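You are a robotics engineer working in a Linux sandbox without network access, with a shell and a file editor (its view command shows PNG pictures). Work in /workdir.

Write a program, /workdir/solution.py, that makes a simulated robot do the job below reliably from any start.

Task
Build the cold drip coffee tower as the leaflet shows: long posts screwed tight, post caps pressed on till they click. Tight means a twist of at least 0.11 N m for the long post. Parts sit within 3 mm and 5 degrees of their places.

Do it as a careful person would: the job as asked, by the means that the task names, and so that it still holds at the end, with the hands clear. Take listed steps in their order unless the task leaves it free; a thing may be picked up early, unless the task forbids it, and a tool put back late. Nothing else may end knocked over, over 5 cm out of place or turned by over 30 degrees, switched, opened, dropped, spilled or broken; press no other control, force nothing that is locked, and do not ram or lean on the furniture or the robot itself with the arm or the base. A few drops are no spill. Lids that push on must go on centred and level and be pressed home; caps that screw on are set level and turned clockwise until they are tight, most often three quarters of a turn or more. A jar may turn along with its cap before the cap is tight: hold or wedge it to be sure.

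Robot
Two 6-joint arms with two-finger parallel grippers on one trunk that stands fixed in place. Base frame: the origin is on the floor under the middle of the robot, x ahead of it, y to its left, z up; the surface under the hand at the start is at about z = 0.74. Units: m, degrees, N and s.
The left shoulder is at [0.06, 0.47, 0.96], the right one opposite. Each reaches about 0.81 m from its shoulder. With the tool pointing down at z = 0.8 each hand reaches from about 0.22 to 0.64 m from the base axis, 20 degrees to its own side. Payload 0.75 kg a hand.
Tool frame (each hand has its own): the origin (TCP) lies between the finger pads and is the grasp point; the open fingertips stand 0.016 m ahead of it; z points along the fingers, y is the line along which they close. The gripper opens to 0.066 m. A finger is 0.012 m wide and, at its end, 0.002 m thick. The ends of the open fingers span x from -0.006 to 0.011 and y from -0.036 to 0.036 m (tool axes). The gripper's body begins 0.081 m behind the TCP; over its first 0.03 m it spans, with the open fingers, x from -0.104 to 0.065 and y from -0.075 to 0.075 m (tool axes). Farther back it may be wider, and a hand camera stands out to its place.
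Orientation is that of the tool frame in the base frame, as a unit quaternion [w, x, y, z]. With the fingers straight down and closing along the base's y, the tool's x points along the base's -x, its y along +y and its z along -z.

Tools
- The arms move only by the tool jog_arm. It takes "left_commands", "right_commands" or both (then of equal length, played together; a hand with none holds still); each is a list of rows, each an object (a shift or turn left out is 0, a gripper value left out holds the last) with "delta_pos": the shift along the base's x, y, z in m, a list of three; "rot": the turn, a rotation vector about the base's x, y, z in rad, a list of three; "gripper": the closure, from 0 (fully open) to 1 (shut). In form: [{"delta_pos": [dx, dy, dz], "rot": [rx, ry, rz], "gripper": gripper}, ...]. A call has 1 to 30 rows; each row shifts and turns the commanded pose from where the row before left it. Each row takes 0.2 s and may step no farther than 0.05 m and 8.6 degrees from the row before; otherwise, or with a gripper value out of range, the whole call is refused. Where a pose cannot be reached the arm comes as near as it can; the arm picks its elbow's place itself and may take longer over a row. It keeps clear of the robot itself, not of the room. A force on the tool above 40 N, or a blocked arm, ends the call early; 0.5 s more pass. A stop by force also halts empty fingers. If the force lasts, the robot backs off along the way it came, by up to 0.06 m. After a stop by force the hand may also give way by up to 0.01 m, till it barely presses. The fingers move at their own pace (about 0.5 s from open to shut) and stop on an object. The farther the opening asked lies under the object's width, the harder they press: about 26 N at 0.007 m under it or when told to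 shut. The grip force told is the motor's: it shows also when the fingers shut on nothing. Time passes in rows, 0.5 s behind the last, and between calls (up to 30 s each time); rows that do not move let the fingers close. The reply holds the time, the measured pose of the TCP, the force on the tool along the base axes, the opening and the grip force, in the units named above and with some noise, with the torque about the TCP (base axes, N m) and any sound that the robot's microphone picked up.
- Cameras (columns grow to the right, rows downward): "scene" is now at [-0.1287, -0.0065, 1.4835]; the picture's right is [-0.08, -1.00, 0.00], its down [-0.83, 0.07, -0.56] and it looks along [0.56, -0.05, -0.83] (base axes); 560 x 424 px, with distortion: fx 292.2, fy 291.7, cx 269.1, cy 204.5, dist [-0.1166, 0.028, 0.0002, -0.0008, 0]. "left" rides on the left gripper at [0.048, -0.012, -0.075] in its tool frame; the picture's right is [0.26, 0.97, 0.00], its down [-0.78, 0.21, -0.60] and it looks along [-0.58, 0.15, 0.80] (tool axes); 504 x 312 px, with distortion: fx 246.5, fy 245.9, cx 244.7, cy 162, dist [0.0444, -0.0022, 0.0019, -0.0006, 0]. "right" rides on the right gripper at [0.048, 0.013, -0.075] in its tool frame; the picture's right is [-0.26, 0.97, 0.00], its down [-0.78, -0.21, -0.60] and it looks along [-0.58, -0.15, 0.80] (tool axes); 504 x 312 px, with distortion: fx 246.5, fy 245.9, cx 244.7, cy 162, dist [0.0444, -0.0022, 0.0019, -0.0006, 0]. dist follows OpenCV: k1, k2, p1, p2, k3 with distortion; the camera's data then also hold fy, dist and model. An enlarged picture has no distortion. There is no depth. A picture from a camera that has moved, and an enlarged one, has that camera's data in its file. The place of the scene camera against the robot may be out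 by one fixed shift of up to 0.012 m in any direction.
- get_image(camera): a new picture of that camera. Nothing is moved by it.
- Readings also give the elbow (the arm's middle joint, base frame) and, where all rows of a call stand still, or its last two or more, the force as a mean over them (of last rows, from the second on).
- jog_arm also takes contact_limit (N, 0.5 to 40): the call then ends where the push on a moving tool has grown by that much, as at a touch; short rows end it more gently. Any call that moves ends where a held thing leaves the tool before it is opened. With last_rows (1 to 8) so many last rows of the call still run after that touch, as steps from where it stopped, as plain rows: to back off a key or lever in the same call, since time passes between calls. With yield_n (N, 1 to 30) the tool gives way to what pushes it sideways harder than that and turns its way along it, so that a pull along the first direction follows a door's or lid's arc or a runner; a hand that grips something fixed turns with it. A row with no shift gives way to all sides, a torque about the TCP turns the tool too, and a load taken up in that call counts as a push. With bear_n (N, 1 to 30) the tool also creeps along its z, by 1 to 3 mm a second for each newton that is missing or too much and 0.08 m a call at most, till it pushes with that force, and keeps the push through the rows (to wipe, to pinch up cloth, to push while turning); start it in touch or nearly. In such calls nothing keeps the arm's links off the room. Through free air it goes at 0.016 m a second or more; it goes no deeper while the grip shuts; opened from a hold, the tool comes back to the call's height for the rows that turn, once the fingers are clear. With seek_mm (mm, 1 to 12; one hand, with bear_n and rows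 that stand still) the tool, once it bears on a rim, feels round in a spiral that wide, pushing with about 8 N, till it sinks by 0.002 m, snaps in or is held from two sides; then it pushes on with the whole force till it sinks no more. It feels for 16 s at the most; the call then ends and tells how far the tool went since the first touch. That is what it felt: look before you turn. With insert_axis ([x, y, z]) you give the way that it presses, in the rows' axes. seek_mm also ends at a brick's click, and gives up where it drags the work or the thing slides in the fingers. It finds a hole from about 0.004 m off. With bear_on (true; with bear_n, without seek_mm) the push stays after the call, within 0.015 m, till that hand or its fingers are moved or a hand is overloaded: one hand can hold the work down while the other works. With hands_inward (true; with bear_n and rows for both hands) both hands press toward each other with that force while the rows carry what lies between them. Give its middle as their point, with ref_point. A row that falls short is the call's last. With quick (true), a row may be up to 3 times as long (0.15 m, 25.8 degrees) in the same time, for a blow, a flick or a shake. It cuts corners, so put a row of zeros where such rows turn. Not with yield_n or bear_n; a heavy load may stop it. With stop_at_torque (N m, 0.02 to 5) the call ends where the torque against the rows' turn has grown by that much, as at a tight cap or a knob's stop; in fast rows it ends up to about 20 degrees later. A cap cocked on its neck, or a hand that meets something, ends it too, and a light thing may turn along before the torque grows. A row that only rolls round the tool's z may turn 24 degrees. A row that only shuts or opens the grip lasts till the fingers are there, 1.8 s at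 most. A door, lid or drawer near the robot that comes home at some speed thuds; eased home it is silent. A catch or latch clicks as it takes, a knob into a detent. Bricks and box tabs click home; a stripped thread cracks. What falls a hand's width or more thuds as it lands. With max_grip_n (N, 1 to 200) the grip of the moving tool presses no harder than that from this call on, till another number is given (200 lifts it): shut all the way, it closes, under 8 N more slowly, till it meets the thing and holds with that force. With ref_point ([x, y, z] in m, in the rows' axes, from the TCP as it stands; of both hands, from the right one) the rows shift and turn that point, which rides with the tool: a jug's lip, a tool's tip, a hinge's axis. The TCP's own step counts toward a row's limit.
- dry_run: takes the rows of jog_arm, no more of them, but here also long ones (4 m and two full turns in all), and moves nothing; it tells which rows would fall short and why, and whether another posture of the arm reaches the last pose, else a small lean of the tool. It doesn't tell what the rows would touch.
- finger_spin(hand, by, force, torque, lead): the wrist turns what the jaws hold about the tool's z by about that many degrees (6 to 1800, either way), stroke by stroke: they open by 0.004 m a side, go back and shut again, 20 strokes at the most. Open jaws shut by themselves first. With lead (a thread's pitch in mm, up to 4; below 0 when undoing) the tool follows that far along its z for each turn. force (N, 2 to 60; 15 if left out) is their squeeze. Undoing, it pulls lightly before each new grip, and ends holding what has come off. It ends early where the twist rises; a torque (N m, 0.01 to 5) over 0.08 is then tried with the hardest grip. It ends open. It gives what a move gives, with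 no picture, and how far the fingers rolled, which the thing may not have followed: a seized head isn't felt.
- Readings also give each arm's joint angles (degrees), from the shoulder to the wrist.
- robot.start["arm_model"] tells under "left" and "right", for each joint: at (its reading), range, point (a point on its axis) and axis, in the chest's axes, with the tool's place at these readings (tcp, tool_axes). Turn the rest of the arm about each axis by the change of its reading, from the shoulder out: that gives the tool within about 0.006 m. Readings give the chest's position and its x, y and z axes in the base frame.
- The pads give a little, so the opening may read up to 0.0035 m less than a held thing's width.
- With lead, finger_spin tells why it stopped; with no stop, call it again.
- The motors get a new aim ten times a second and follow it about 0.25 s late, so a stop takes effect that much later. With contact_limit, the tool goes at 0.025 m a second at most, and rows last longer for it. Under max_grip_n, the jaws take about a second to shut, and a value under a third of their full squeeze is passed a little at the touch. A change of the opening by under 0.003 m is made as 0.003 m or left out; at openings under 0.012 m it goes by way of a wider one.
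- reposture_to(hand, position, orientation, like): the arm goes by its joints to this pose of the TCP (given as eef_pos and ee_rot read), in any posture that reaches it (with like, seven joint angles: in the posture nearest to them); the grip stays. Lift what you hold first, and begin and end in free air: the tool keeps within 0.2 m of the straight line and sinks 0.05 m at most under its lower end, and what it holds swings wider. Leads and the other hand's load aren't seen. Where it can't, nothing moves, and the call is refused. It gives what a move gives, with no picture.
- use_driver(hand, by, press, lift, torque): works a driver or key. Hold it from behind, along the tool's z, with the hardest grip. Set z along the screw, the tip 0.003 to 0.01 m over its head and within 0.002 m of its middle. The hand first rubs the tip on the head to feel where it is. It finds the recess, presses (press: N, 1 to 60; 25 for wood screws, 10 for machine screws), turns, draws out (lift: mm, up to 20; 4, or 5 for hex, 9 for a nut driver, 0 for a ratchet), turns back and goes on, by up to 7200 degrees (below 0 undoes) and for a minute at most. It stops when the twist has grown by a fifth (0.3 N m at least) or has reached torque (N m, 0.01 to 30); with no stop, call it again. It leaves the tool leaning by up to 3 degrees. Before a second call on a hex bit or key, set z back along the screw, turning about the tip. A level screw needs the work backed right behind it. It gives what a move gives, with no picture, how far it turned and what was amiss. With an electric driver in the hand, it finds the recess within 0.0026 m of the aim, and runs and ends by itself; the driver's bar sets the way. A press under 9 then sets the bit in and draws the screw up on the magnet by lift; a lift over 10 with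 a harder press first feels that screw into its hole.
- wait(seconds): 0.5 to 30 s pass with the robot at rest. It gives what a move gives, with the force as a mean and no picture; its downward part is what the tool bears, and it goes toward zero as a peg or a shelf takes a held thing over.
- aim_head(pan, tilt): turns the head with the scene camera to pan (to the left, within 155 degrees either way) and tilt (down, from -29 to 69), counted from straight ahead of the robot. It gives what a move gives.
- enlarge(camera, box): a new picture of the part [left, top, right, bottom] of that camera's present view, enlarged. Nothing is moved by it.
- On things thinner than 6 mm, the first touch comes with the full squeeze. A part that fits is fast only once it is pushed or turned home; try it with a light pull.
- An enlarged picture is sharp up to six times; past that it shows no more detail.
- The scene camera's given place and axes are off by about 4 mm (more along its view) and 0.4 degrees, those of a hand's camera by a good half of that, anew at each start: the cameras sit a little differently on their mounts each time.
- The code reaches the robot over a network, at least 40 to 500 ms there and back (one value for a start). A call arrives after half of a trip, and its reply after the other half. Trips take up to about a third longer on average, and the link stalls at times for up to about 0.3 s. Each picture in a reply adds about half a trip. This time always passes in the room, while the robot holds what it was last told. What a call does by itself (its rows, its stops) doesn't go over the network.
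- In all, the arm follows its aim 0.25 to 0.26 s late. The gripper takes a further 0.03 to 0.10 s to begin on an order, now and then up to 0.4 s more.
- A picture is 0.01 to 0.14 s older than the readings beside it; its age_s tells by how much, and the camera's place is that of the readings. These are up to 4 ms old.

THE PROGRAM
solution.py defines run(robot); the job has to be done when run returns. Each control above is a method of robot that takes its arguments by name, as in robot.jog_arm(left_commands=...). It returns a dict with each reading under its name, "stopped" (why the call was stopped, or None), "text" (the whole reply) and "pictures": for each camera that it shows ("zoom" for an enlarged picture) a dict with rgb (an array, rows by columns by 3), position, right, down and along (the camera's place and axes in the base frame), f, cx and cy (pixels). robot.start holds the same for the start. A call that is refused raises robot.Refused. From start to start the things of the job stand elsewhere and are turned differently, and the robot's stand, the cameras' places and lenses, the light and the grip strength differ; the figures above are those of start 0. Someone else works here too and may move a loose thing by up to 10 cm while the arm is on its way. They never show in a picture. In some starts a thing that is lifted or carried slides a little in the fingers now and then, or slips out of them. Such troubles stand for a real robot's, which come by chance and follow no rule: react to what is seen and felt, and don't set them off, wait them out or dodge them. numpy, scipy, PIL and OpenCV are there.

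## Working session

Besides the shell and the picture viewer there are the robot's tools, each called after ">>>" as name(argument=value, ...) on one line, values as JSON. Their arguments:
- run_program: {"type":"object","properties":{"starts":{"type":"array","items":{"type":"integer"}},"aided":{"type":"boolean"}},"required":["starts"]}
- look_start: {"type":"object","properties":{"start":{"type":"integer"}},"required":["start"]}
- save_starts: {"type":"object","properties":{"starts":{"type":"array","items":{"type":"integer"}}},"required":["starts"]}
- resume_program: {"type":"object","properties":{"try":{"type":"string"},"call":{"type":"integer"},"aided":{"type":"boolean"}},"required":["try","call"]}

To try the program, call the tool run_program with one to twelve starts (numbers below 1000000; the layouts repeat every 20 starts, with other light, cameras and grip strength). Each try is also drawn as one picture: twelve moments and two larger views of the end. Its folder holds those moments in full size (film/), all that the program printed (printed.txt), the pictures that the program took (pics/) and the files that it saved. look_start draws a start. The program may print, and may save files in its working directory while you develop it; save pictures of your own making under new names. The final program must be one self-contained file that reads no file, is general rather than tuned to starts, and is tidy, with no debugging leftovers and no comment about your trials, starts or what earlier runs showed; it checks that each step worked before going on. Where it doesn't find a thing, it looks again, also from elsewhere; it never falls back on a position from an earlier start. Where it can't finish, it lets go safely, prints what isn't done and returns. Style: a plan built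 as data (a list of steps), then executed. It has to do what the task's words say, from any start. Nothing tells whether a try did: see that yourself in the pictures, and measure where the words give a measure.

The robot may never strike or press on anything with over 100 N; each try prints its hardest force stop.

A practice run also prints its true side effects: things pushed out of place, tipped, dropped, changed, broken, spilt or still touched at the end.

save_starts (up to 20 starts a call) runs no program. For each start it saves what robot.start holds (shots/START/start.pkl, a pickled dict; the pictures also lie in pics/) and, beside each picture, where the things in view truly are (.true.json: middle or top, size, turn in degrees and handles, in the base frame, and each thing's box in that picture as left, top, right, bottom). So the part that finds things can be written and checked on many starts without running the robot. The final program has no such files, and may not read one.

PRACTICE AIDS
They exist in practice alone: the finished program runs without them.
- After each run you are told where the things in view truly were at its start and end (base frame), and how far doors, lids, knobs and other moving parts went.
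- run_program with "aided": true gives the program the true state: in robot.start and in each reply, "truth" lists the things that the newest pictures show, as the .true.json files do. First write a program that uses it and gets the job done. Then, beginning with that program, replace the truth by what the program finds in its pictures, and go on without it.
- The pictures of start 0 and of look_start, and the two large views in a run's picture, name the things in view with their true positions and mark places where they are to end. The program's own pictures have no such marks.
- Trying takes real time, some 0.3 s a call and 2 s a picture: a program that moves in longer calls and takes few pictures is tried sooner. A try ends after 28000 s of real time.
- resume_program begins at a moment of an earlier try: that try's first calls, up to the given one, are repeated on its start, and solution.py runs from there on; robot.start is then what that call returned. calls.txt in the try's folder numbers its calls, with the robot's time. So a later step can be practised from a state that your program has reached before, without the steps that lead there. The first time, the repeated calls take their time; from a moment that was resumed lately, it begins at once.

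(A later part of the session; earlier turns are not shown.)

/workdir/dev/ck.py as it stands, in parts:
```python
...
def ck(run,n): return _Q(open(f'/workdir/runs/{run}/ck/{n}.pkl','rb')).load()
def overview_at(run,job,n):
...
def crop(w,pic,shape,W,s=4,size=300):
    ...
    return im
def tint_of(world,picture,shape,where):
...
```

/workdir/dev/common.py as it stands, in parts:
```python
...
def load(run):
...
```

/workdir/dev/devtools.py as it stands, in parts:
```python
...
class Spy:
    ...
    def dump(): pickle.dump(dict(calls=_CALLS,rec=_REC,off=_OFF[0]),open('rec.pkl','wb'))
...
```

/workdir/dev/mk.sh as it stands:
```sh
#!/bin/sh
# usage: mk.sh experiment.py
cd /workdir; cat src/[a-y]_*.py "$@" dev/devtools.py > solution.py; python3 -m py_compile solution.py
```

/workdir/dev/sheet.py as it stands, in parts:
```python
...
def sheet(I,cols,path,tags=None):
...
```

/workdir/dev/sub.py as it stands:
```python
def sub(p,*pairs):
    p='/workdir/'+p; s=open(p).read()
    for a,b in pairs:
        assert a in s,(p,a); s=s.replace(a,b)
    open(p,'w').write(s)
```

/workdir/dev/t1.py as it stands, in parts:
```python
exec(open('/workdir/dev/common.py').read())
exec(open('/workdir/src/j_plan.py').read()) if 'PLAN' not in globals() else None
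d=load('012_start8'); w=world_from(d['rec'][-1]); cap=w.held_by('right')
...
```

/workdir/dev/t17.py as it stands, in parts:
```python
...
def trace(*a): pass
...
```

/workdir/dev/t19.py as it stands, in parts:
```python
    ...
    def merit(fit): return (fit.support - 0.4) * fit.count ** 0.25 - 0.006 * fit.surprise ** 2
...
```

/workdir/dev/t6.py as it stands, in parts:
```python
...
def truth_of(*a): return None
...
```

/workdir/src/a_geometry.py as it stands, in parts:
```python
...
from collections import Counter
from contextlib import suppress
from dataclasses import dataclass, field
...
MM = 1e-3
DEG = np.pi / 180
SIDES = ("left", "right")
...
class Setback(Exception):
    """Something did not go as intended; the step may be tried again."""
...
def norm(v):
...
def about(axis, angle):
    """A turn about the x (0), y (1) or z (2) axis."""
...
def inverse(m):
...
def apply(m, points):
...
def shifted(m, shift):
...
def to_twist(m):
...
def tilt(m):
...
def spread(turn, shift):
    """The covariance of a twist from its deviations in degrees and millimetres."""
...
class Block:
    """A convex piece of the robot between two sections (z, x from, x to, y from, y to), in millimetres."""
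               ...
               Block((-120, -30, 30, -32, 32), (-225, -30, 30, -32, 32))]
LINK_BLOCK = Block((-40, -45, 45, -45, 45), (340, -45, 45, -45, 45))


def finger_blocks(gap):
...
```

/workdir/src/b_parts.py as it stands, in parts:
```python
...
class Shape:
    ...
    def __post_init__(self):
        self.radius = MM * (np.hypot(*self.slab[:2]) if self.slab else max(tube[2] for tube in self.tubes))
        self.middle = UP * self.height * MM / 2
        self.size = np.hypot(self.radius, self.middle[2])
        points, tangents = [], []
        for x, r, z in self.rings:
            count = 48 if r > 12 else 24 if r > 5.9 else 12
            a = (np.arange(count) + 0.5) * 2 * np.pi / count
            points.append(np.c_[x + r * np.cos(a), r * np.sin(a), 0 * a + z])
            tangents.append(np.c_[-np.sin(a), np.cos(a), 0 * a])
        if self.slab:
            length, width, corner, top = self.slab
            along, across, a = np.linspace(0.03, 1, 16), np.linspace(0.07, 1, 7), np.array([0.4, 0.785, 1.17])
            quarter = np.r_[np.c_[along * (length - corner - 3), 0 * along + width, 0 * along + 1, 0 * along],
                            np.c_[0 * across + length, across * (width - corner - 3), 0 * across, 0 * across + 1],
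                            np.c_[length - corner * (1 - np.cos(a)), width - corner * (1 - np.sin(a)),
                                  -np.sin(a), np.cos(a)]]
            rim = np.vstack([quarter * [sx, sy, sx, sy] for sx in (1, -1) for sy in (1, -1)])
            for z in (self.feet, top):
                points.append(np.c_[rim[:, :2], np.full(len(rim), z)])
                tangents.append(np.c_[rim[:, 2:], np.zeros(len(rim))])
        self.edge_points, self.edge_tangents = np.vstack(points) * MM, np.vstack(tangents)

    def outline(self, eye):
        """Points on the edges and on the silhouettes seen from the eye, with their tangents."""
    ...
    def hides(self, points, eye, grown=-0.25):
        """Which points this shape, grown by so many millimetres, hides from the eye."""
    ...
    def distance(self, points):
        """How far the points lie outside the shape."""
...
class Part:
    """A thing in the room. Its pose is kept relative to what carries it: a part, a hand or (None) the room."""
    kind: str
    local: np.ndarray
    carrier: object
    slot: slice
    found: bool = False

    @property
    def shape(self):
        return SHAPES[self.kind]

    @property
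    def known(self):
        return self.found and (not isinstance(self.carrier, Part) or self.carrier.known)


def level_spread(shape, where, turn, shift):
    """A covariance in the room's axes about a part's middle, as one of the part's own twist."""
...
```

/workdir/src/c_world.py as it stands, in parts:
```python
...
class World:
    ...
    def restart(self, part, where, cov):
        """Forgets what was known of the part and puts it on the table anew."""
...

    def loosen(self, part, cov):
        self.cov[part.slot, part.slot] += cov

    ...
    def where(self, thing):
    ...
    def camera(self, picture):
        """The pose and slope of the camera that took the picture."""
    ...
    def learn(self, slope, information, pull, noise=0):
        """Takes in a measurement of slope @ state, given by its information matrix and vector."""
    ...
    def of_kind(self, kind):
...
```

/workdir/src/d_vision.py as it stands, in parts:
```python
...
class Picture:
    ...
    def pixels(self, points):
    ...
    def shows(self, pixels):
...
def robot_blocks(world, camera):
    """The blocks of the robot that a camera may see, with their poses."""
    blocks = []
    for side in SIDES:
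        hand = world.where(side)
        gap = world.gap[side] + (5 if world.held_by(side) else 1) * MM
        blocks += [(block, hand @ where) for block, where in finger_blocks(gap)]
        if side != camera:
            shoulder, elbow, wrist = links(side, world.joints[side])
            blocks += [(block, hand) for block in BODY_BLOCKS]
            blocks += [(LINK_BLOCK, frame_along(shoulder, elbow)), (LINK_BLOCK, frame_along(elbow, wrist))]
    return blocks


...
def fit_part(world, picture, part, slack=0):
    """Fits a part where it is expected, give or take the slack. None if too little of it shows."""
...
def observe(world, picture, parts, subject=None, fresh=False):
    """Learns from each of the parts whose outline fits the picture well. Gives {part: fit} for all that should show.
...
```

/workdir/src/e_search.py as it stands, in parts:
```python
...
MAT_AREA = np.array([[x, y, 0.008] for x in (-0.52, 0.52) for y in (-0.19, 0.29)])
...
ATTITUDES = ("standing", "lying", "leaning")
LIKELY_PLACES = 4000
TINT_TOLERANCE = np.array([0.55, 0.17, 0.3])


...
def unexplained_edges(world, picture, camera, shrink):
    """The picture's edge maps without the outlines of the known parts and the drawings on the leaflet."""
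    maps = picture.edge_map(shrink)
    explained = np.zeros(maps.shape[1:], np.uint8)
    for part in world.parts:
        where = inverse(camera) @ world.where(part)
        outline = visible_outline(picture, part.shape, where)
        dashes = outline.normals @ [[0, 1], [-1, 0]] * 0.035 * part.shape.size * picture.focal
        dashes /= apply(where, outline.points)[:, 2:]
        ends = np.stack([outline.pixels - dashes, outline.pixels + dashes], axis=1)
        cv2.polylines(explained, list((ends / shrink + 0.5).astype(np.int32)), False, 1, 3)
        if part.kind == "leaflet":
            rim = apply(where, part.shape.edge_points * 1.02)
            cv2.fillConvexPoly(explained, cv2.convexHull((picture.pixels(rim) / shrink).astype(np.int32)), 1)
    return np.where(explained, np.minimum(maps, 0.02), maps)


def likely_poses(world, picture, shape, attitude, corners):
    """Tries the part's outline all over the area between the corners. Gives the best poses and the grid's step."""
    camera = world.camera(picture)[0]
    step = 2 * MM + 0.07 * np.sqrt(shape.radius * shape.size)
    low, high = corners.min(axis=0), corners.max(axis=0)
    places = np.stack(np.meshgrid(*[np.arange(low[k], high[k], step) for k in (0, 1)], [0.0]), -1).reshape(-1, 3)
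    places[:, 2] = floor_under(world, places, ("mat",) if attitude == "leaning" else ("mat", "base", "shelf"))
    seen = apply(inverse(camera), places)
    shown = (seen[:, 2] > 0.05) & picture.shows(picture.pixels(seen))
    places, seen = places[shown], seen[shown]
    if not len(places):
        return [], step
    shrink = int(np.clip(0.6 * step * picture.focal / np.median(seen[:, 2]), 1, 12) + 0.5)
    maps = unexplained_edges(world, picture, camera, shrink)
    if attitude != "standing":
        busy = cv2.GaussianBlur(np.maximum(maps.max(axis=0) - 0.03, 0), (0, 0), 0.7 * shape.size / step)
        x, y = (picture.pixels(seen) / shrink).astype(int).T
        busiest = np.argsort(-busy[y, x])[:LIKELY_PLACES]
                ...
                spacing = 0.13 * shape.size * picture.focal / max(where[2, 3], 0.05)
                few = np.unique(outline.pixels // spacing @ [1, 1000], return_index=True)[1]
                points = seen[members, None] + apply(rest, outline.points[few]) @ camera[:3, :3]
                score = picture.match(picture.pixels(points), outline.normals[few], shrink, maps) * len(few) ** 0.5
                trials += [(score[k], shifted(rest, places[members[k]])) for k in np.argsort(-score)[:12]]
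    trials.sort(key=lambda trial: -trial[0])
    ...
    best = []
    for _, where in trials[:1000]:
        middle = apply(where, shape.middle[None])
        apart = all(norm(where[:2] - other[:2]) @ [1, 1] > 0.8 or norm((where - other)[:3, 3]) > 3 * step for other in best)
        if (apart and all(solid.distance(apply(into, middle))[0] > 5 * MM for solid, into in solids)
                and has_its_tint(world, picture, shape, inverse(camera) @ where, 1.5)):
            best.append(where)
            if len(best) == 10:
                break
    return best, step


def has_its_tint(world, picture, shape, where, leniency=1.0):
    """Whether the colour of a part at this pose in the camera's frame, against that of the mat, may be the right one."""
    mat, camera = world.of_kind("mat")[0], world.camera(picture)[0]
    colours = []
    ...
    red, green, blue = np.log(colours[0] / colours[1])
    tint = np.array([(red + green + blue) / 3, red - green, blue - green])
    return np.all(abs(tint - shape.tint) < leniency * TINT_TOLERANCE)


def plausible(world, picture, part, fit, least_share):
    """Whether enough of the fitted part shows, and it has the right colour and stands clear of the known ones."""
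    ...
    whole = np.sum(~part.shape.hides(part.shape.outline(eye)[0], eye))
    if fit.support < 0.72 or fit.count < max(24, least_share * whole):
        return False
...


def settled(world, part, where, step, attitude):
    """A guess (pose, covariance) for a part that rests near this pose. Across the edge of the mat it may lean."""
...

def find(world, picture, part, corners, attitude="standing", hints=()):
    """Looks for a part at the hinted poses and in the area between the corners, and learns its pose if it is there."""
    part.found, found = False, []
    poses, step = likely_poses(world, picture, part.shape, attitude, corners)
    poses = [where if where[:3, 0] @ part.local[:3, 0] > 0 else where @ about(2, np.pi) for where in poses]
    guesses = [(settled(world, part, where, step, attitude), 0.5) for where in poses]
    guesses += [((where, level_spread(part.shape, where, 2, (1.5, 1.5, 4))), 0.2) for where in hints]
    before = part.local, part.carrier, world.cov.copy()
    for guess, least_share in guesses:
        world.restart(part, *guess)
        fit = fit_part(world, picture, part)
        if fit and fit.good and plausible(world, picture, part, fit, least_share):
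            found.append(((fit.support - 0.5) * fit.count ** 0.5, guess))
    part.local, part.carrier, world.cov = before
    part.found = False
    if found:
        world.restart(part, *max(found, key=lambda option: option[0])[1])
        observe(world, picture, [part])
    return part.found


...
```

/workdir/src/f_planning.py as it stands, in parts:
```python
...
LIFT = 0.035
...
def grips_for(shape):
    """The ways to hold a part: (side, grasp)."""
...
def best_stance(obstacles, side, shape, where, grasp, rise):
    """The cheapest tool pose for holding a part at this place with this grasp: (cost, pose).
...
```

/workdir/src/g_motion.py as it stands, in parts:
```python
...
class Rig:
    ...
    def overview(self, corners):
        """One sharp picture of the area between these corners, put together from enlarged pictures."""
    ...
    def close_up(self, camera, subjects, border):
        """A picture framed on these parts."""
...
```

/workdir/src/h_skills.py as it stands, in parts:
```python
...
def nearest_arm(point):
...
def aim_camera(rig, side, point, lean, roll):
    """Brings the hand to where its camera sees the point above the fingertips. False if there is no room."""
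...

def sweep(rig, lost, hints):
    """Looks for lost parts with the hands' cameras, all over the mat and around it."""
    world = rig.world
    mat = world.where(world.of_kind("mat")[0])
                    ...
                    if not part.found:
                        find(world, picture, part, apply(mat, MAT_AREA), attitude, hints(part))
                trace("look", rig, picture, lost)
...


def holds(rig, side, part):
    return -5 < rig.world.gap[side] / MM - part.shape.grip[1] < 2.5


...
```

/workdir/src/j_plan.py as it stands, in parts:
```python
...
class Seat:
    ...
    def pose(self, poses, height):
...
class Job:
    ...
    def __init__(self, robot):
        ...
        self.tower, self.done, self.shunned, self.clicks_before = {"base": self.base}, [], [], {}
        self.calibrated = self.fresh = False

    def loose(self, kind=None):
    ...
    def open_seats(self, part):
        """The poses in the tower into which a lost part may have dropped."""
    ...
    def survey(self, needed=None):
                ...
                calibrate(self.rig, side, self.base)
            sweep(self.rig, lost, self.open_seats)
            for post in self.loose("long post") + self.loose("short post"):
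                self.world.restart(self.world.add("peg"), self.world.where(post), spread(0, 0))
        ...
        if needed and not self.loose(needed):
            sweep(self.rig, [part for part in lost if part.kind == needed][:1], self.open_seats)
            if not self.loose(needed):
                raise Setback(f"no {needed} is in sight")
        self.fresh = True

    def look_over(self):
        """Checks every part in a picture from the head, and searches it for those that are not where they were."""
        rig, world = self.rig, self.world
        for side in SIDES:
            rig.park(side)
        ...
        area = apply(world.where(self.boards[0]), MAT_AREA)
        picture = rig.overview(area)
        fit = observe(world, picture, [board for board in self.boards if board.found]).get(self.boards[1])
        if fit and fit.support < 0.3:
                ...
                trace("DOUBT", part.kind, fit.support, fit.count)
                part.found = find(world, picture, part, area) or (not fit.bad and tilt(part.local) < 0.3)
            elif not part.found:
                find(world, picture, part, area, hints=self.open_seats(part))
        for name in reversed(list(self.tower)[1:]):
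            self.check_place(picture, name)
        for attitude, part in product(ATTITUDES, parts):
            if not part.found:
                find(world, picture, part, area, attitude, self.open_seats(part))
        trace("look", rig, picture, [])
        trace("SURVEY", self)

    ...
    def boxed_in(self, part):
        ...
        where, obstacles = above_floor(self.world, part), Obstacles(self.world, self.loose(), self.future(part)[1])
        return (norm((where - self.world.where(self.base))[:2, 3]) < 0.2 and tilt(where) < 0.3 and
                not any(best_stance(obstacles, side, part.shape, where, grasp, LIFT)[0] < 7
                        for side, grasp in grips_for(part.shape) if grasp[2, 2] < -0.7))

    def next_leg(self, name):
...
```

View /workdir/pics/a.png

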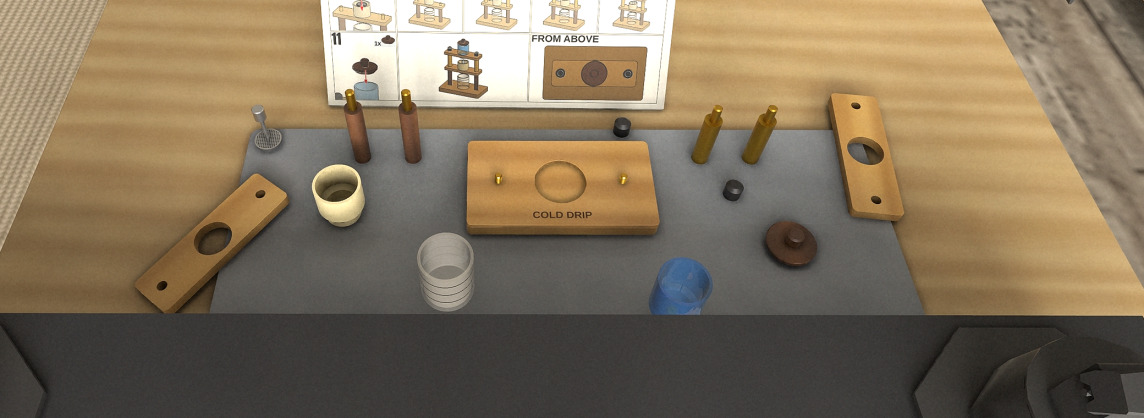

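```bash
cd /workdir; python3 - <<'E'
import sys; sys.path.insert(0,'dev')
from sub import sub
sub('src/a_geometry.py',("""LINK_BLOCK = Block((-40, -45, 45, -45, 45), (340, -45, 45, -45, 45))
""","""LINK_BLOCK = Block((-40, -45, 45, -45, 45), (340, -45, 45, -45, 45))
TRUNK_BLOCK = Block((740, -22, 173, -600, 600), (850, -22, 173, -600, 600))
"""))
sub('src/b_parts.py',("24 if r > 5.9 else 12","24 if r > 5 else 12"))
sub('src/d_vision.py',("""    blocks = []
    for side in SIDES:
        hand = world.where(side)""","""    blocks = [(TRUNK_BLOCK, np.eye(4))]
    for side in SIDES:
        hand = world.where(side)"""))
sub('src/e_search.py',
("TINT_TOLERANCE = np.array([0.55, 0.17, 0.3])\n","TINT_BELOW, TINT_ABOVE = np.array([1.2, 0.17, 0.3]), np.array([0.6, 0.17, 0.3])\nTABLE_FRONT = -0.16\n"),
("""            rim = apply(where, part.shape.edge_points * 1.02)
""","""            rim = apply(where, np.maximum(part.shape.edge_points * 1.02, [-1, -0.125, 0]))
"""),
("""    shown = (seen[:, 2] > 0.05) & picture.shows(picture.pixels(seen))
""","""    on_table = apply(inverse(world.where(world.of_kind("mat")[0])), places)[:, 1] > TABLE_FRONT
    shown = on_table & (seen[:, 2] > 0.05) & picture.shows(picture.pixels(seen))
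"""),
("""    for _, where in trials[:1000]:
        middle = apply(where, shape.middle[None])
        apart = all(norm(where[:2] - other[:2]) @ [1, 1] > 0.8 or norm((where - other)[:3, 3]) > 3 * step for other in best)
        if (apart and all(solid.distance(apply(into, middle))[0] > 5 * MM for solid, into in solids)
                and has_its_tint(world, picture, shape, inverse(camera) @ where, 1.5)):
            best.append(where)
            if len(best) == 10:
                break
""","""    for _, where in trials[:2000]:
        middle = apply(where, shape.middle[None])
        near = [other for other in best if norm(apply(other, shape.middle) - middle[0]) < 1.5 * shape.size]
        if len(near) == 6 or any(alike(shape, where, other, 3 * step) for other in near):
            continue
        if (all(solid.distance(apply(into, middle))[0] > 5 * MM for solid, into in solids)
                and has_its_tint(world, picture, shape, inverse(camera) @ where, 1.5)):
            best.append(where)
            if len(best) == 14:
                break
"""),
("""def likely_poses(""","""def alike(shape, a, b, distance):
    \"\"\"Whether two poses of a shape are within this distance and point much the same way.\"\"\"
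    along = abs(a[:3, 0] @ b[:3, 0]) if shape.slab else 1
    return norm(apply(a - b, shape.middle)) < distance and min(along, a[:3, 2] @ b[:3, 2]) > 0.94


def likely_poses("""),
("""    \"\"\"Whether the colour of a part at this pose in the camera's frame, against that of the mat, may be the right one.\"\"\"
""","""    \"\"\"Whether a part at this pose in the camera's frame has its colour against the mat's. It may be in shadow.\"\"\"
"""),
("""    tint = np.array([(red + green + blue) / 3, red - green, blue - green])
    return np.all(abs(tint - shape.tint) < leniency * TINT_TOLERANCE)
""","""    off = (np.array([(red + green + blue) / 3, red - green, blue - green]) - shape.tint) / leniency
    return np.all((-TINT_BELOW < off) & (off < TINT_ABOVE))
"""),
("""def find(world, picture, part, corners, attitude="standing", hints=()):
    \"\"\"Looks for a part at the hinted poses and in the area between the corners, and learns its pose if it is there.\"\"\"
    part.found, found = False, []
    poses, step = likely_poses(world, picture, part.shape, attitude, corners)
    poses = [where if where[:3, 0] @ part.local[:3, 0] > 0 else where @ about(2, np.pi) for where in poses]
    guesses = [(settled(world, part, where, step, attitude), 0.5) for where in poses]
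    guesses += [((where, level_spread(part.shape, where, 2, (1.5, 1.5, 4))), 0.2) for where in hints]
    before = part.local, part.carrier, world.cov.copy()
    for guess, least_share in guesses:
        world.restart(part, *guess)
        fit = fit_part(world, picture, part)
        if fit and fit.good and plausible(world, picture, part, fit, least_share):
            found.append(((fit.support - 0.5) * fit.count ** 0.5, guess))
    part.local, part.carrier, world.cov = before
    part.found = False
    if found:
        world.restart(part, *max(found, key=lambda option: option[0])[1])
        observe(world, picture, [part])
    return part.found
""","""def merit(world, pictures, part, guess, least_share):
    \"\"\"How well a guess for a part fits the pictures; 0 unless the first shows it there and no other denies it.\"\"\"
    world.restart(part, *guess)
    first = fit_part(world, pictures[0], part)
    if not (first and first.good and plausible(world, pictures[0], part, first, least_share)):
        return 0
    world.learn(first.slope, first.information, first.pull, first.noise)
    fits = [first, *filter(None, (fit_part(world, picture, part) for picture in pictures[1:]))]
    return 0 if any(fit.bad for fit in fits) else sum((fit.support - 0.5) * fit.count ** 0.5 for fit in fits)


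def find(world, pictures, part, corners, attitudes=ATTITUDES[:1], hints=()):
    \"\"\"Looks for a part at the hinted poses and in the area between the corners, and learns its pose if it is there.\"\"\"
    part.found = False
    guesses = [((where, level_spread(part.shape, where, 2, (1.5, 1.5, 4))), 0.2) for where in hints]
    for attitude in attitudes:
        poses, step = likely_poses(world, pictures[0], part.shape, attitude, corners)
        poses = [where if where[:3, 0] @ part.local[:3, 0] > 0 else where @ about(2, np.pi) for where in poses]
        guesses += [(settled(world, part, where, step, attitude), 0.5) for where in poses]
    merits = []
    for guess in guesses:
        with world.supposing():
            merits.append(merit(world, pictures, part, *guess))
    if max(merits, default=0) > 0:
        world.restart(part, *guesses[np.argmax(merits)][0])
        for picture in pictures:
            observe(world, picture, [part], fresh=True)
    return part.found
"""))
sub('src/c_world.py',("""    def loosen(self, part, cov):""","""    @contextmanager
    def supposing(self):
        \"\"\"Whatever is learnt within this block is forgotten at its end.\"\"\"
        state, cov = self.state.copy(), self.cov.copy()
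        parts = [(part, part.local, part.carrier, part.found) for part in self.stock + [self.table]]
        yield
        self.state, self.cov = state, cov
        for part, *before in parts:
            part.local, part.carrier, part.found = before

    def loosen(self, part, cov):"""))
sub('src/a_geometry.py',("from contextlib import suppress","from contextlib import contextmanager, suppress"))
sub('src/h_skills.py',
("""def sweep(rig, lost, hints):
    \"\"\"Looks for lost parts with the hands' cameras, all over the mat and around it.\"\"\"
""","""def sweep(rig, lost, overview, hints):
    \"\"\"Looks for lost parts with the hands' cameras, all over the mat and around it.\"\"\"
"""),
("find(world, picture, part, apply(mat, MAT_AREA), attitude, hints(part))","find(world, [picture, overview], part, apply(mat, MAT_AREA), [attitude], hints(part))"),
("""def holds(rig""","""def examine(rig, part, overview):
    \"\"\"Looks at a fallen part from a second side, as one picture may leave in doubt which way it points.\"\"\"
    world, guess = rig.world, rig.world.where(part)
    point = apply(guess, part.shape.middle)
    side = nearest_arm(point)
    for view in ((10, 0), (10, 80), (10, -80), (25, 0), (25, 160), (25, -160), (40, 90), (40, -90)):
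        if aim_camera(rig, side, point, *view):
            picture = rig.close_up(side, [part], 80)
            observe(world, picture, [other for other in world.parts if other.shape.tint and other is not part])
            found = find(world, [picture, overview], part, point + [[-0.02], [0.02]], ATTITUDES, [guess])
            trace("look", rig, picture, [part])
            trace("EXAMINED", found, truth_of(rig, part), apply(world.where(part), part.shape.middle) / MM, world.where(part)[:3, 2])
            part.found = True
            if found:
                return


def holds(rig"""))
sub('src/j_plan.py',
("        self.calibrated = self.fresh = False\n","        self.calibrated, self.fresh, self.overview, self.examined = False, False, None, []\n"),
("""            sweep(self.rig, lost, self.open_seats)
""","""            sweep(self.rig, lost, self.overview, self.open_seats)
"""),
("[:1], self.open_seats)","[:1], self.overview, self.open_seats)"),
("""                raise Setback(f"no {needed} is in sight")
        self.fresh = True
""","""                raise Setback(f"no {needed} is in sight")
        for part in self.loose():
            if part.fallen and part not in self.examined:
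                examine(self.rig, part, self.overview)
                self.examined.append(part)
        self.fresh = True
"""),
("        picture = rig.overview(area)\n","        picture = self.overview = rig.overview(area)\n"),
("""                part.found = find(world, picture, part, area) or (not fit.bad and tilt(part.local) < 0.3)
            elif not part.found:
                find(world, picture, part, area, hints=self.open_seats(part))
""","""                part.found = find(world, [picture], part, area) or not (fit.bad or part.fallen)
            elif not part.found:
                find(world, [picture], part, area, hints=self.open_seats(part))
"""),
("""        for attitude, part in product(ATTITUDES, parts):
            if not part.found:
                find(world, picture, part, area, attitude, self.open_seats(part))
""","""        self.examined = [part for part in self.examined if part.found]
        for attitude, part in product(ATTITUDES, parts):
            if not part.found:
                find(world, [picture], part, area, [attitude], self.open_seats(part))
"""),
("""        return (norm((where - self.world.where(self.base))[:2, 3]) < 0.2 and tilt(where) < 0.3 and
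                not any(best_stance(obstacles, side, part.shape, where, grasp, LIFT)[0] < 7
                        for side, grasp in grips_for(part.shape) if grasp[2, 2] < -0.7))
""","""        return (norm((where - self.world.where(self.base))[:2, 3]) < 0.25 and
                not any(best_stance(obstacles, side, part.shape, where, grasp, LIFT)[0] < 7
                        for side, grasp in grips_for(part.shape) if part.fallen or grasp[2, 2] < -0.7))
"""))
sub('src/b_parts.py',("""    @property
    def known(self):""","""    @property
    def fallen(self):
        return not self.shape.slab and tilt(self.local) > 0.3

    @property
    def known(self):"""))
E
cat > dev/t27.py <<'E'
# re-finds all parts in the first overview of runs
exec(open('/workdir/dev/ck.py').read())
import re
for run in sys.argv[1:]:
    n=sorted(int(f.split('/')[-1][:-4]) for f in glob.glob(f'/workdir/runs/{run}/ck/*.pkl'))[0]
    job=ck(run,n); w=job.world; d=load(run); k=min(int(f.split('/')[-1][:3]) for f in glob.glob(f'/workdir/runs/{run}/ov/*_raw.png')); pic=overview_at(run,job,k)
    r=[r for r in d['rec'] if r['call']==k][0]
    w.state[w.camera_error['scene']]=to_twist(inverse(r['given'])@r['cam']); w.cov[w.camera_error['scene'],w.camera_error['scene']]=spread(.1,1)
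    for b in job.boards:
        for kind,W,c in r['parts']:
            if kind==b.kind: w.restart(b,W,spread(.2,1))
    job.rig.park=lambda s:None; job.rig.overview=lambda a:pic; job.examined=[]
    t=time.time(); job.look_over(); out=[]
    for p in [job.base]+job.kit:
        if not p.found: out.append('LOST '+p.kind); continue
        W=w.where(p); m=apply(W,p.shape.middle); old=min([(norm(apply(V,p.shape.middle)-m),V[:3,2]@W[:3,2]) for kind,V,c in r['parts'] if kind==p.kind] or [(9,1)])
        if old[0]>.004 or old[1]<.99 or p.fallen: out.append('%s %s %s'%(p.kind,np.round(m/MM),W[:3,2]))
    print(run,'%.0fs'%(time.time()-t),out,flush=True)
E
export OMP_NUM_THREADS=1; python3 dev/t27.py 020_start16 020_start15 020_start17 020_start18 020_start19 018_start10 > /tmp/a.out 2>&1 & python3 dev/t27.py 020_start32 018_start12 018_start11 018_start13 018_start14 017_start22 > /tmp/b.out 2>&1; wait; cut -c1-220 /tmp/a.out /tmp/b.out
```

```text
020_start16 29s ['filter cup [273. 313. 775.] [-0. -0.  1.]', 'cap [545. -89. 751.] [ 0.57 -0.4  -0.72]']
020_start15 25s ['filter cup [577. 295. 766.] [ 1.    0.05 -0.02]']
020_start17 17s []
020_start18 39s ['water cup [ 206. -198.  792.] [-0.47  0.23  0.85]']
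020_start19 25s []
018_start10 25s ['cap [ 337. -248.  761.] [-0.03  0.    1.  ]']
020_start32 28s ['cap [ 569. -267.  751.] [ 0.69  0.12 -0.71]']
018_start12 25s ['cap [ 584. -255.  751.] [ 0.69  0.13 -0.71]']
018_start11 19s []
018_start13 19s []
018_start14 22s []
017_start22 28s ['stem filter [614. 341. 752.] [ 0.98  0.09 -0.15]']
```

```bash
cd /workdir; grep -m2 SURVEY runs/020_start18/log.txt | sed -E 's/(lost [^]]*\]).*(water c[^|]*).*/\1 \2/' | cut -c1-120; cat >> dev/ck.py <<'E'
def first_look(run):
    n=sorted(int(f.split('/')[-1][:-4]) for f in glob.glob(f'/workdir/runs/{run}/ck/*.pkl'))[0]
    job=ck(run,n); w=job.world; d=load(run); k=min(int(f.split('/')[-1][:3]) for f in glob.glob(f'/workdir/runs/{run}/ov/*_raw.png')); pic=overview_at(run,job,k)
    r=[r for r in d['rec'] if r['call']==k][0]
    w.state[w.camera_error['scene']]=to_twist(inverse(r['given'])@r['cam']); w.cov[w.camera_error['scene'],w.camera_error['scene']]=spread(.1,1)
    for b in job.boards:
        for kind,W,c in r['parts']:
            if kind==b.kind: w.restart(b,W,spread(.2,1))
    job.rig.park=lambda s:None; job.rig.overview=lambda a:pic; job.examined=[]
    return job,pic,r
E
cat > dev/t25.py <<'E'
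exec(open('/workdir/dev/ck.py').read())
job,pic,r=first_look('020_start18'); w=job.world
area=apply(w.where(job.boards[0]),MAT_AREA); I=[];T=[]
part=[p for p in job.kit if p.kind=='water cup'][0]
poses,step=likely_poses(w,pic,part.shape,'standing',area)
print([np.round(apply(p,part.shape.middle)/MM).astype(int).tolist() for p in poses][:6])
for W in poses[:3]+[pose([.219,-.197,.748])]:
    g=settled(w,part,W,step,'standing'); w.restart(part,*g); fit=fit_part(w,pic,part)
    if not fit: print(None); continue
    eye=inverse(fit.where)[:3,3]; whole=np.sum(~part.shape.hides(part.shape.outline(eye)[0],eye))
    print(round(tilt(g[0])/DEG),fit.support,fit.count,whole,fit.surprise,fit.good,plausible(w,pic,part,fit,.5),tint_of(w,pic,part.shape,fit.where),part.shape.tint)
    I.append(crop(w,pic,part.shape,w.camera(pic)[0]@fit.where,1.6));T.append(part.kind); part.found=False
sheet(I,4,'/workdir/pics/a.png',T)
E
python3 dev/t25.py
```

```text
[13 8] SURVEY lost [] water c [ 193 -193  782] 
[170 253] SURVEY lost [] water c [ 211 -199  782] 
[[194, -193, 784]]
14 0.9869171 53 158 3.2221480621900995 True False [-0.11 -0.38  0.48] (-0.15, -0.4, 0.46)
0 0.34387836 85 158 2.3799113407247416 False False [-0.05 -0.37  0.51] (-0.15, -0.4, 0.46)
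```

View /workdir/pics/a.png

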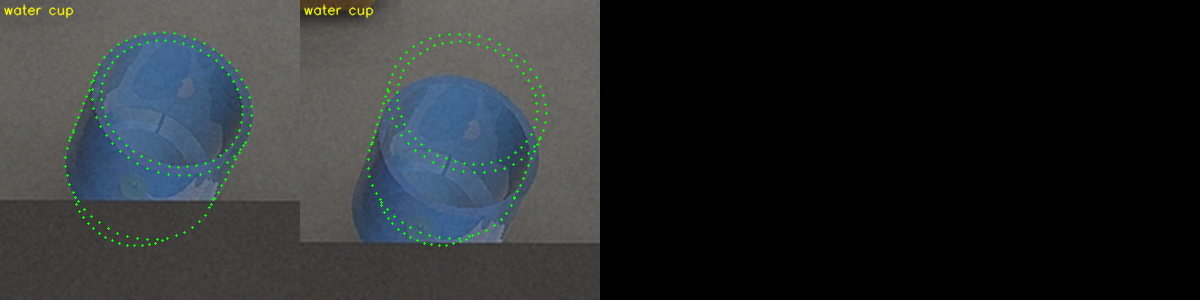

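```bash
cd /workdir; python3 - <<'E'
import sys; sys.path.insert(0,'dev')
from sub import sub
sub('src/e_search.py',("fit.count < max(24, least_share * whole):","fit.count < max(24, least_share * whole * (0.5 if fit.support > 0.92 else 1)):"))
E
cat dev/t6.py | cut -c1-220; export OMP_NUM_THREADS=1; python3 dev/t27.py 020_start18 | cut -c1-200
```

```text
exec(open('/workdir/dev/common.py').read())
cv2.setNumThreads(1)
def trace(*a): pass
def truth_of(*a): return None
def fake_job(found):
    job=Job.__new__(Job); w=job.world=World()
    for h in SIDES: setq(w,h,joints_for(h,tool_at(SHOULDER[h]+[.25,0,.15])),.066)
    job.boards=[w.add('mat'),w.add('leaflet')]; job.base=w.add('base'); job.kit=[w.add(s.kind) for s in SEATS.values()]
    for k,W in found:
        p=next((p for p in w.stock if p.kind==k and not p.found),None)
        if p: w.restart(p,W,spread(.1,.1))
    job.tower,job.done,job.shunned,job.clicks_before={'base':job.base},[],[],{}
    for post in job.loose('long post')+job.loose('short post'):
        if tilt(w.where(post))<.3: w.restart(w.add('peg'),w.where(post),spread(0,0))
    return job
def setq(w,h,q,gap): w.note_arm(h,forward(h,q)[0],q,gap)
def go(w,h,tool,gap,notes):
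    q=joints_for(h,tool)
    try: rows=plan_path(w,h,q); notes.append(len(rows))
    except Setback as e: notes.append('NOPATH')
    setq(w,h,q,gap)
def carry(job,leg,rise):
    w=job.world; h=leg.side; p=leg.part; notes=[]; o=OTHER[h]
    park=tool_at(SHOULDER[o]+[.25,0,.15])
    if norm(w.where(o)[:3,3]-park[:3,3])>.04: go(w,o,park,w.gap[o],notes)
    t=w.where(p)@leg.grasp; go(w,h,t@pose(-UP*stand_off(p.shape)),opening_for(p.shape),notes)
    setq(w,h,joints_for(h,t),p.shape.grip[1]*MM); w.hand_over(p,h); setq(w,h,joints_for(h,shifted(t,UP*LIFT)),w.gap[h])
    e=leg.end@leg.grasp; go(w,h,shifted(e,UP*rise),w.gap[h],notes); setq(w,h,joints_for(h,e),w.gap[h]); w.hand_over(p,w.table)
    setq(w,h,joints_for(h,e@pose(-UP*stand_off(p.shape))),opening_for(p.shape))
    return notes
def simulate(found,verbose=True):
    job=fake_job(found); w=job.world; out=[]; T=time.process_time()
    for name,seat in SEATS.items():
        if 'long' in name:
            global drag
            def drag(rig,side,base,handle,g,shift):
                out.append('DRAG %.0f lean %.0f'%(norm(shift)/MM,np.arccos(-g[2,2])/DEG)); base.local=shifted(base.local,shift)
            def take_up(leg): carry(job,leg,LIFT); out.append('RELAY aside '+leg.part.kind)
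            job.survey=lambda *a:None; job.take_up=take_up; job.rig=None
            try: bring_near(job,name)
            except Setback as e: out.append('NODRAG')
        for _ in range(7):
            t0=time.process_time()
            try: leg=job.next_leg(name)
            except Setback as e: out.append('FAIL %s: %s'%(name,e)); return out,time.process_time()-T
            t1=time.process_time(); start=w.where(leg.part)
            notes=carry(job,leg,LIFT if leg.relay else (seat.entry-seat.rest+20)*MM)
            out.append('%s%s %s c%.1f l%.0f %s%s'%('RELAY ' if leg.relay else '',leg.part.kind.replace(' ','')[:6],leg.side[0],leg.cost,np.arccos(np.clip(-leg.grasp[2,2],-1,1))/DEG,(str(np.round(start[:2,3],2))+'>'+str(n
            if not leg.relay: break
        else: out.append('LOOP '+name); return out,time.process_time()-T
        leg.part.local=shifted(leg.part.local,UP*((seat.home or seat.rest)-seat.rest)*MM)
        job.tower[name]=leg.part; w.hand_over(leg.part,job.base)
    return out,time.process_time()-T
if __name__=='__main__':
  for k in sys.argv[1:]:
    out,t=simulate(pickle.load(open(f'/workdir/dev/found{k}.pkl','rb')))
    print(k,'%.0fs'%t,'|'.join(out),flush=True)
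020_start18 21s []
```

>>> save_starts(starts=[15,16,17,18,19])

```text
shots/15: start.pkl, pics/000_scene.true.json, pics/000_right.true.json, pics/000_left.true.json
shots/16: start.pkl, pics/000_scene.true.json, pics/000_right.true.json, pics/000_left.true.json
shots/17: start.pkl, pics/000_scene.true.json, pics/000_right.true.json, pics/000_left.true.json
shots/18: start.pkl, pics/000_scene.true.json, pics/000_right.true.json, pics/000_left.true.json
shots/19: start.pkl, pics/000_scene.true.json, pics/000_right.true.json, pics/000_left.true.json
```

```bash
cd /workdir; cat > dev/t28.py <<'E'
exec(open('/workdir/dev/ck.py').read())
for k in map(int,sys.argv[1:]):
    run=('018' if k<15 else '020')+'_start%d'%k
    job,pic,r=first_look(run); w=job.world; job.look_over()
    true=json.load(open(f'/workdir/shots/{k}/pics/000_scene.true.json')); true=true if isinstance(true,list) else true['things']
    b=[t for t in true if 'base' in t['name']]; off=(np.array(b[0]['centre'])-apply(w.where(job.base),job.base.shape.middle))*[1,1,0] if b else np.zeros(3)
    pickle.dump([(p.kind,shifted(w.where(p),off)) for p in w.parts],open(f'/workdir/dev/found{k}.pkl','wb')); print(k,len(w.parts),off/MM,[(p.kind,w.where(p)[:3,2]) for p in job.kit if p.fallen])
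E
export OMP_NUM_THREADS=1
(python3 dev/t28.py 10 11 12 13 14; python3 dev/t6.py 10 11 12 13 14) > /tmp/a.out 2>&1 & (python3 dev/t28.py 15 16 17 18 19;  python3 dev/t6.py 15 16 17 18 19) > /tmp/b.out 2>&1; wait; cat /tmp/a.out /tmp/b.out | sed -E 's/ c[0-9.]+ l/ /g' | cut -c1-420
```

```text
10 16 [-4.2   2.22 -0.  ] []
11 16 [ -1.94 -10.8    0.  ] []
12 16 [-6.37 -7.35 -0.  ] [('cap', array([ 0.69,  0.13, -0.71]))]
13 16 [ 2.54  6.09 -0.  ] []
14 16 [ -9.7  -14.13  -0.  ] []
10 15s longpo r 40 |longpo l 40 |carafe r 10 |shelf r 0 |filter r 30 |stemfi r 10 |shortp r 0 |shortp r 10 |RELAY shelf l 0 [0.54 0.19]>[0.37 0.  ]t0|shelf r 0 |cap r 10 |cap r 10 |waterc r 10 |lid r 20 
11 20s longpo l 40 |RELAY aside cap|DRAG 28 lean 20|longpo l 10 |carafe r 10 |shelf r 10 |filter l 20 |stemfi l 40 |shortp r 0 |shortp r 30 |shelf l 30 |cap r 0 |cap l 20 |waterc r 20 |lid r 20 
12 34s DRAG 12 lean 20|longpo l 20 |longpo r 40 |carafe r 10 |shelf r 0 |filter l 40 |stemfi r 20 |shortp r 10 |shortp r 0 |RELAY shelf l 0 [0.51 0.25]>[ 0.33 -0.01]t0|shelf r 0 |cap l 30 t6+0|RELAY cap r 160 [ 0.57 -0.26]>[0.37 0.08]t135t6+1|RELAY cap l 110 [0.37 0.08]>[0.33 0.06]t90t5+1|cap r 75 |waterc r 10 |lid r 10 
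13 18s longpo r 20 |longpo r 40 |carafe r 0 |shelf r 0 |filter r 20 |RELAY stemfi l 0 [0.52 0.15]>[ 0.33 -0.  ]t0|stemfi r 0 |shortp r 10 |shortp r 0 |RELAY shelf l 0 [0.39 0.22]>[0.32 0.06]t0|shelf r 10 |cap r 10 |cap r 0 |waterc r 10 |lid r 10 
14 17s longpo r 20 |longpo r 40 |carafe r 0 |shelf r 0 |filter r 10 |stemfi r 0 |shortp r 10 |shortp r 0 |RELAY shelf l 0 [0.39 0.24]>[ 0.29 -0.01]t0|shelf r 0 |cap r 0 |cap r 0 |waterc r 0 |lid r 0 
15 16 [ -9.45 -11.83  -0.  ] [('filter cup', array([ 1.  ,  0.05, -0.02]))]
16 16 [-9.07  1.55 -0.  ] [('cap', array([ 0.57, -0.4 , -0.72]))]
17 16 [ 3.83  4.75 -0.  ] []
18 16 [25.13 -3.92  0.  ] []
19 16 [-3.09  3.66 -0.  ] []
15 14s longpo l 10 |longpo l 40 |carafe r 10 |shelf l 30 |filter l 75 |stemfi l 20 |shortp r 20 |shortp r 0 |shelf r 40 |cap r 30 |cap r 0 |waterc r 20 |lid r 20 
16 39s RELAY cap r 160 [ 0.53 -0.08]>[ 0.29 -0.04]t135t10+1|longpo l 10 |longpo l 40 |carafe l 40 |shelf r 0 |filter l 30 |stemfi r 10 |shortp r 20 |shortp r 0 |shelf l 30 |cap r 20 t5+0|RELAY cap l 130 [ 0.29 -0.04]>[0.29 0.  ]t90t6+1|cap l 75 t4+1|waterc r 20 |lid r 20 
17 18s RELAY aside cap|DRAG 40 lean 20|longpo l 10 |longpo l 40 |carafe r 0 |shelf r 10 |filter l 20 |stemfi l 40 |shortp r 30 |shortp r 0 |shelf l 30 |cap l 20 |cap r 0 |waterc r 20 |lid r 20 
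18 19s longpo r 20 |longpo l 10 |carafe r 10 |shelf r 0 |filter r 30 |stemfi l 40 |shortp r 0 |shortp r 10 |shelf l 40 |cap r 0 |cap r 10 |waterc r 20 |lid r 0 
19 13s longpo l 10 |longpo l 0 |carafe l 0 |shelf l 0 |filter l 0 |stemfi l 0 |shortp r 30 |shortp r 10 |shelf r 30 |cap l 20 |cap r 10 |waterc r 20 |lid r 30 
```

```bash
cd /workdir; sh dev/mk.sh dev/x0.py; rm -rf src_bak_021; cp -r src src_bak_021; grep -n "find(" src/*.py | cut -c1-170
```

```text
src/e_search.py:185:def find(world, pictures, part, corners, attitudes=ATTITUDES[:1], hints=()):
src/h_skills.py:51:                        find(world, [picture, overview], part, apply(mat, MAT_AREA), [attitude], hints(part))
src/h_skills.py:65:            found = find(world, [picture, overview], part, point + [[-0.02], [0.02]], ATTITUDES, [guess])
src/j_plan.py:124:                part.found = find(world, [picture], part, area) or not (fit.bad or part.fallen)
src/j_plan.py:126:                find(world, [picture], part, area, hints=self.open_seats(part))
src/j_plan.py:132:                find(world, [picture], part, area, [attitude], self.open_seats(part))
```

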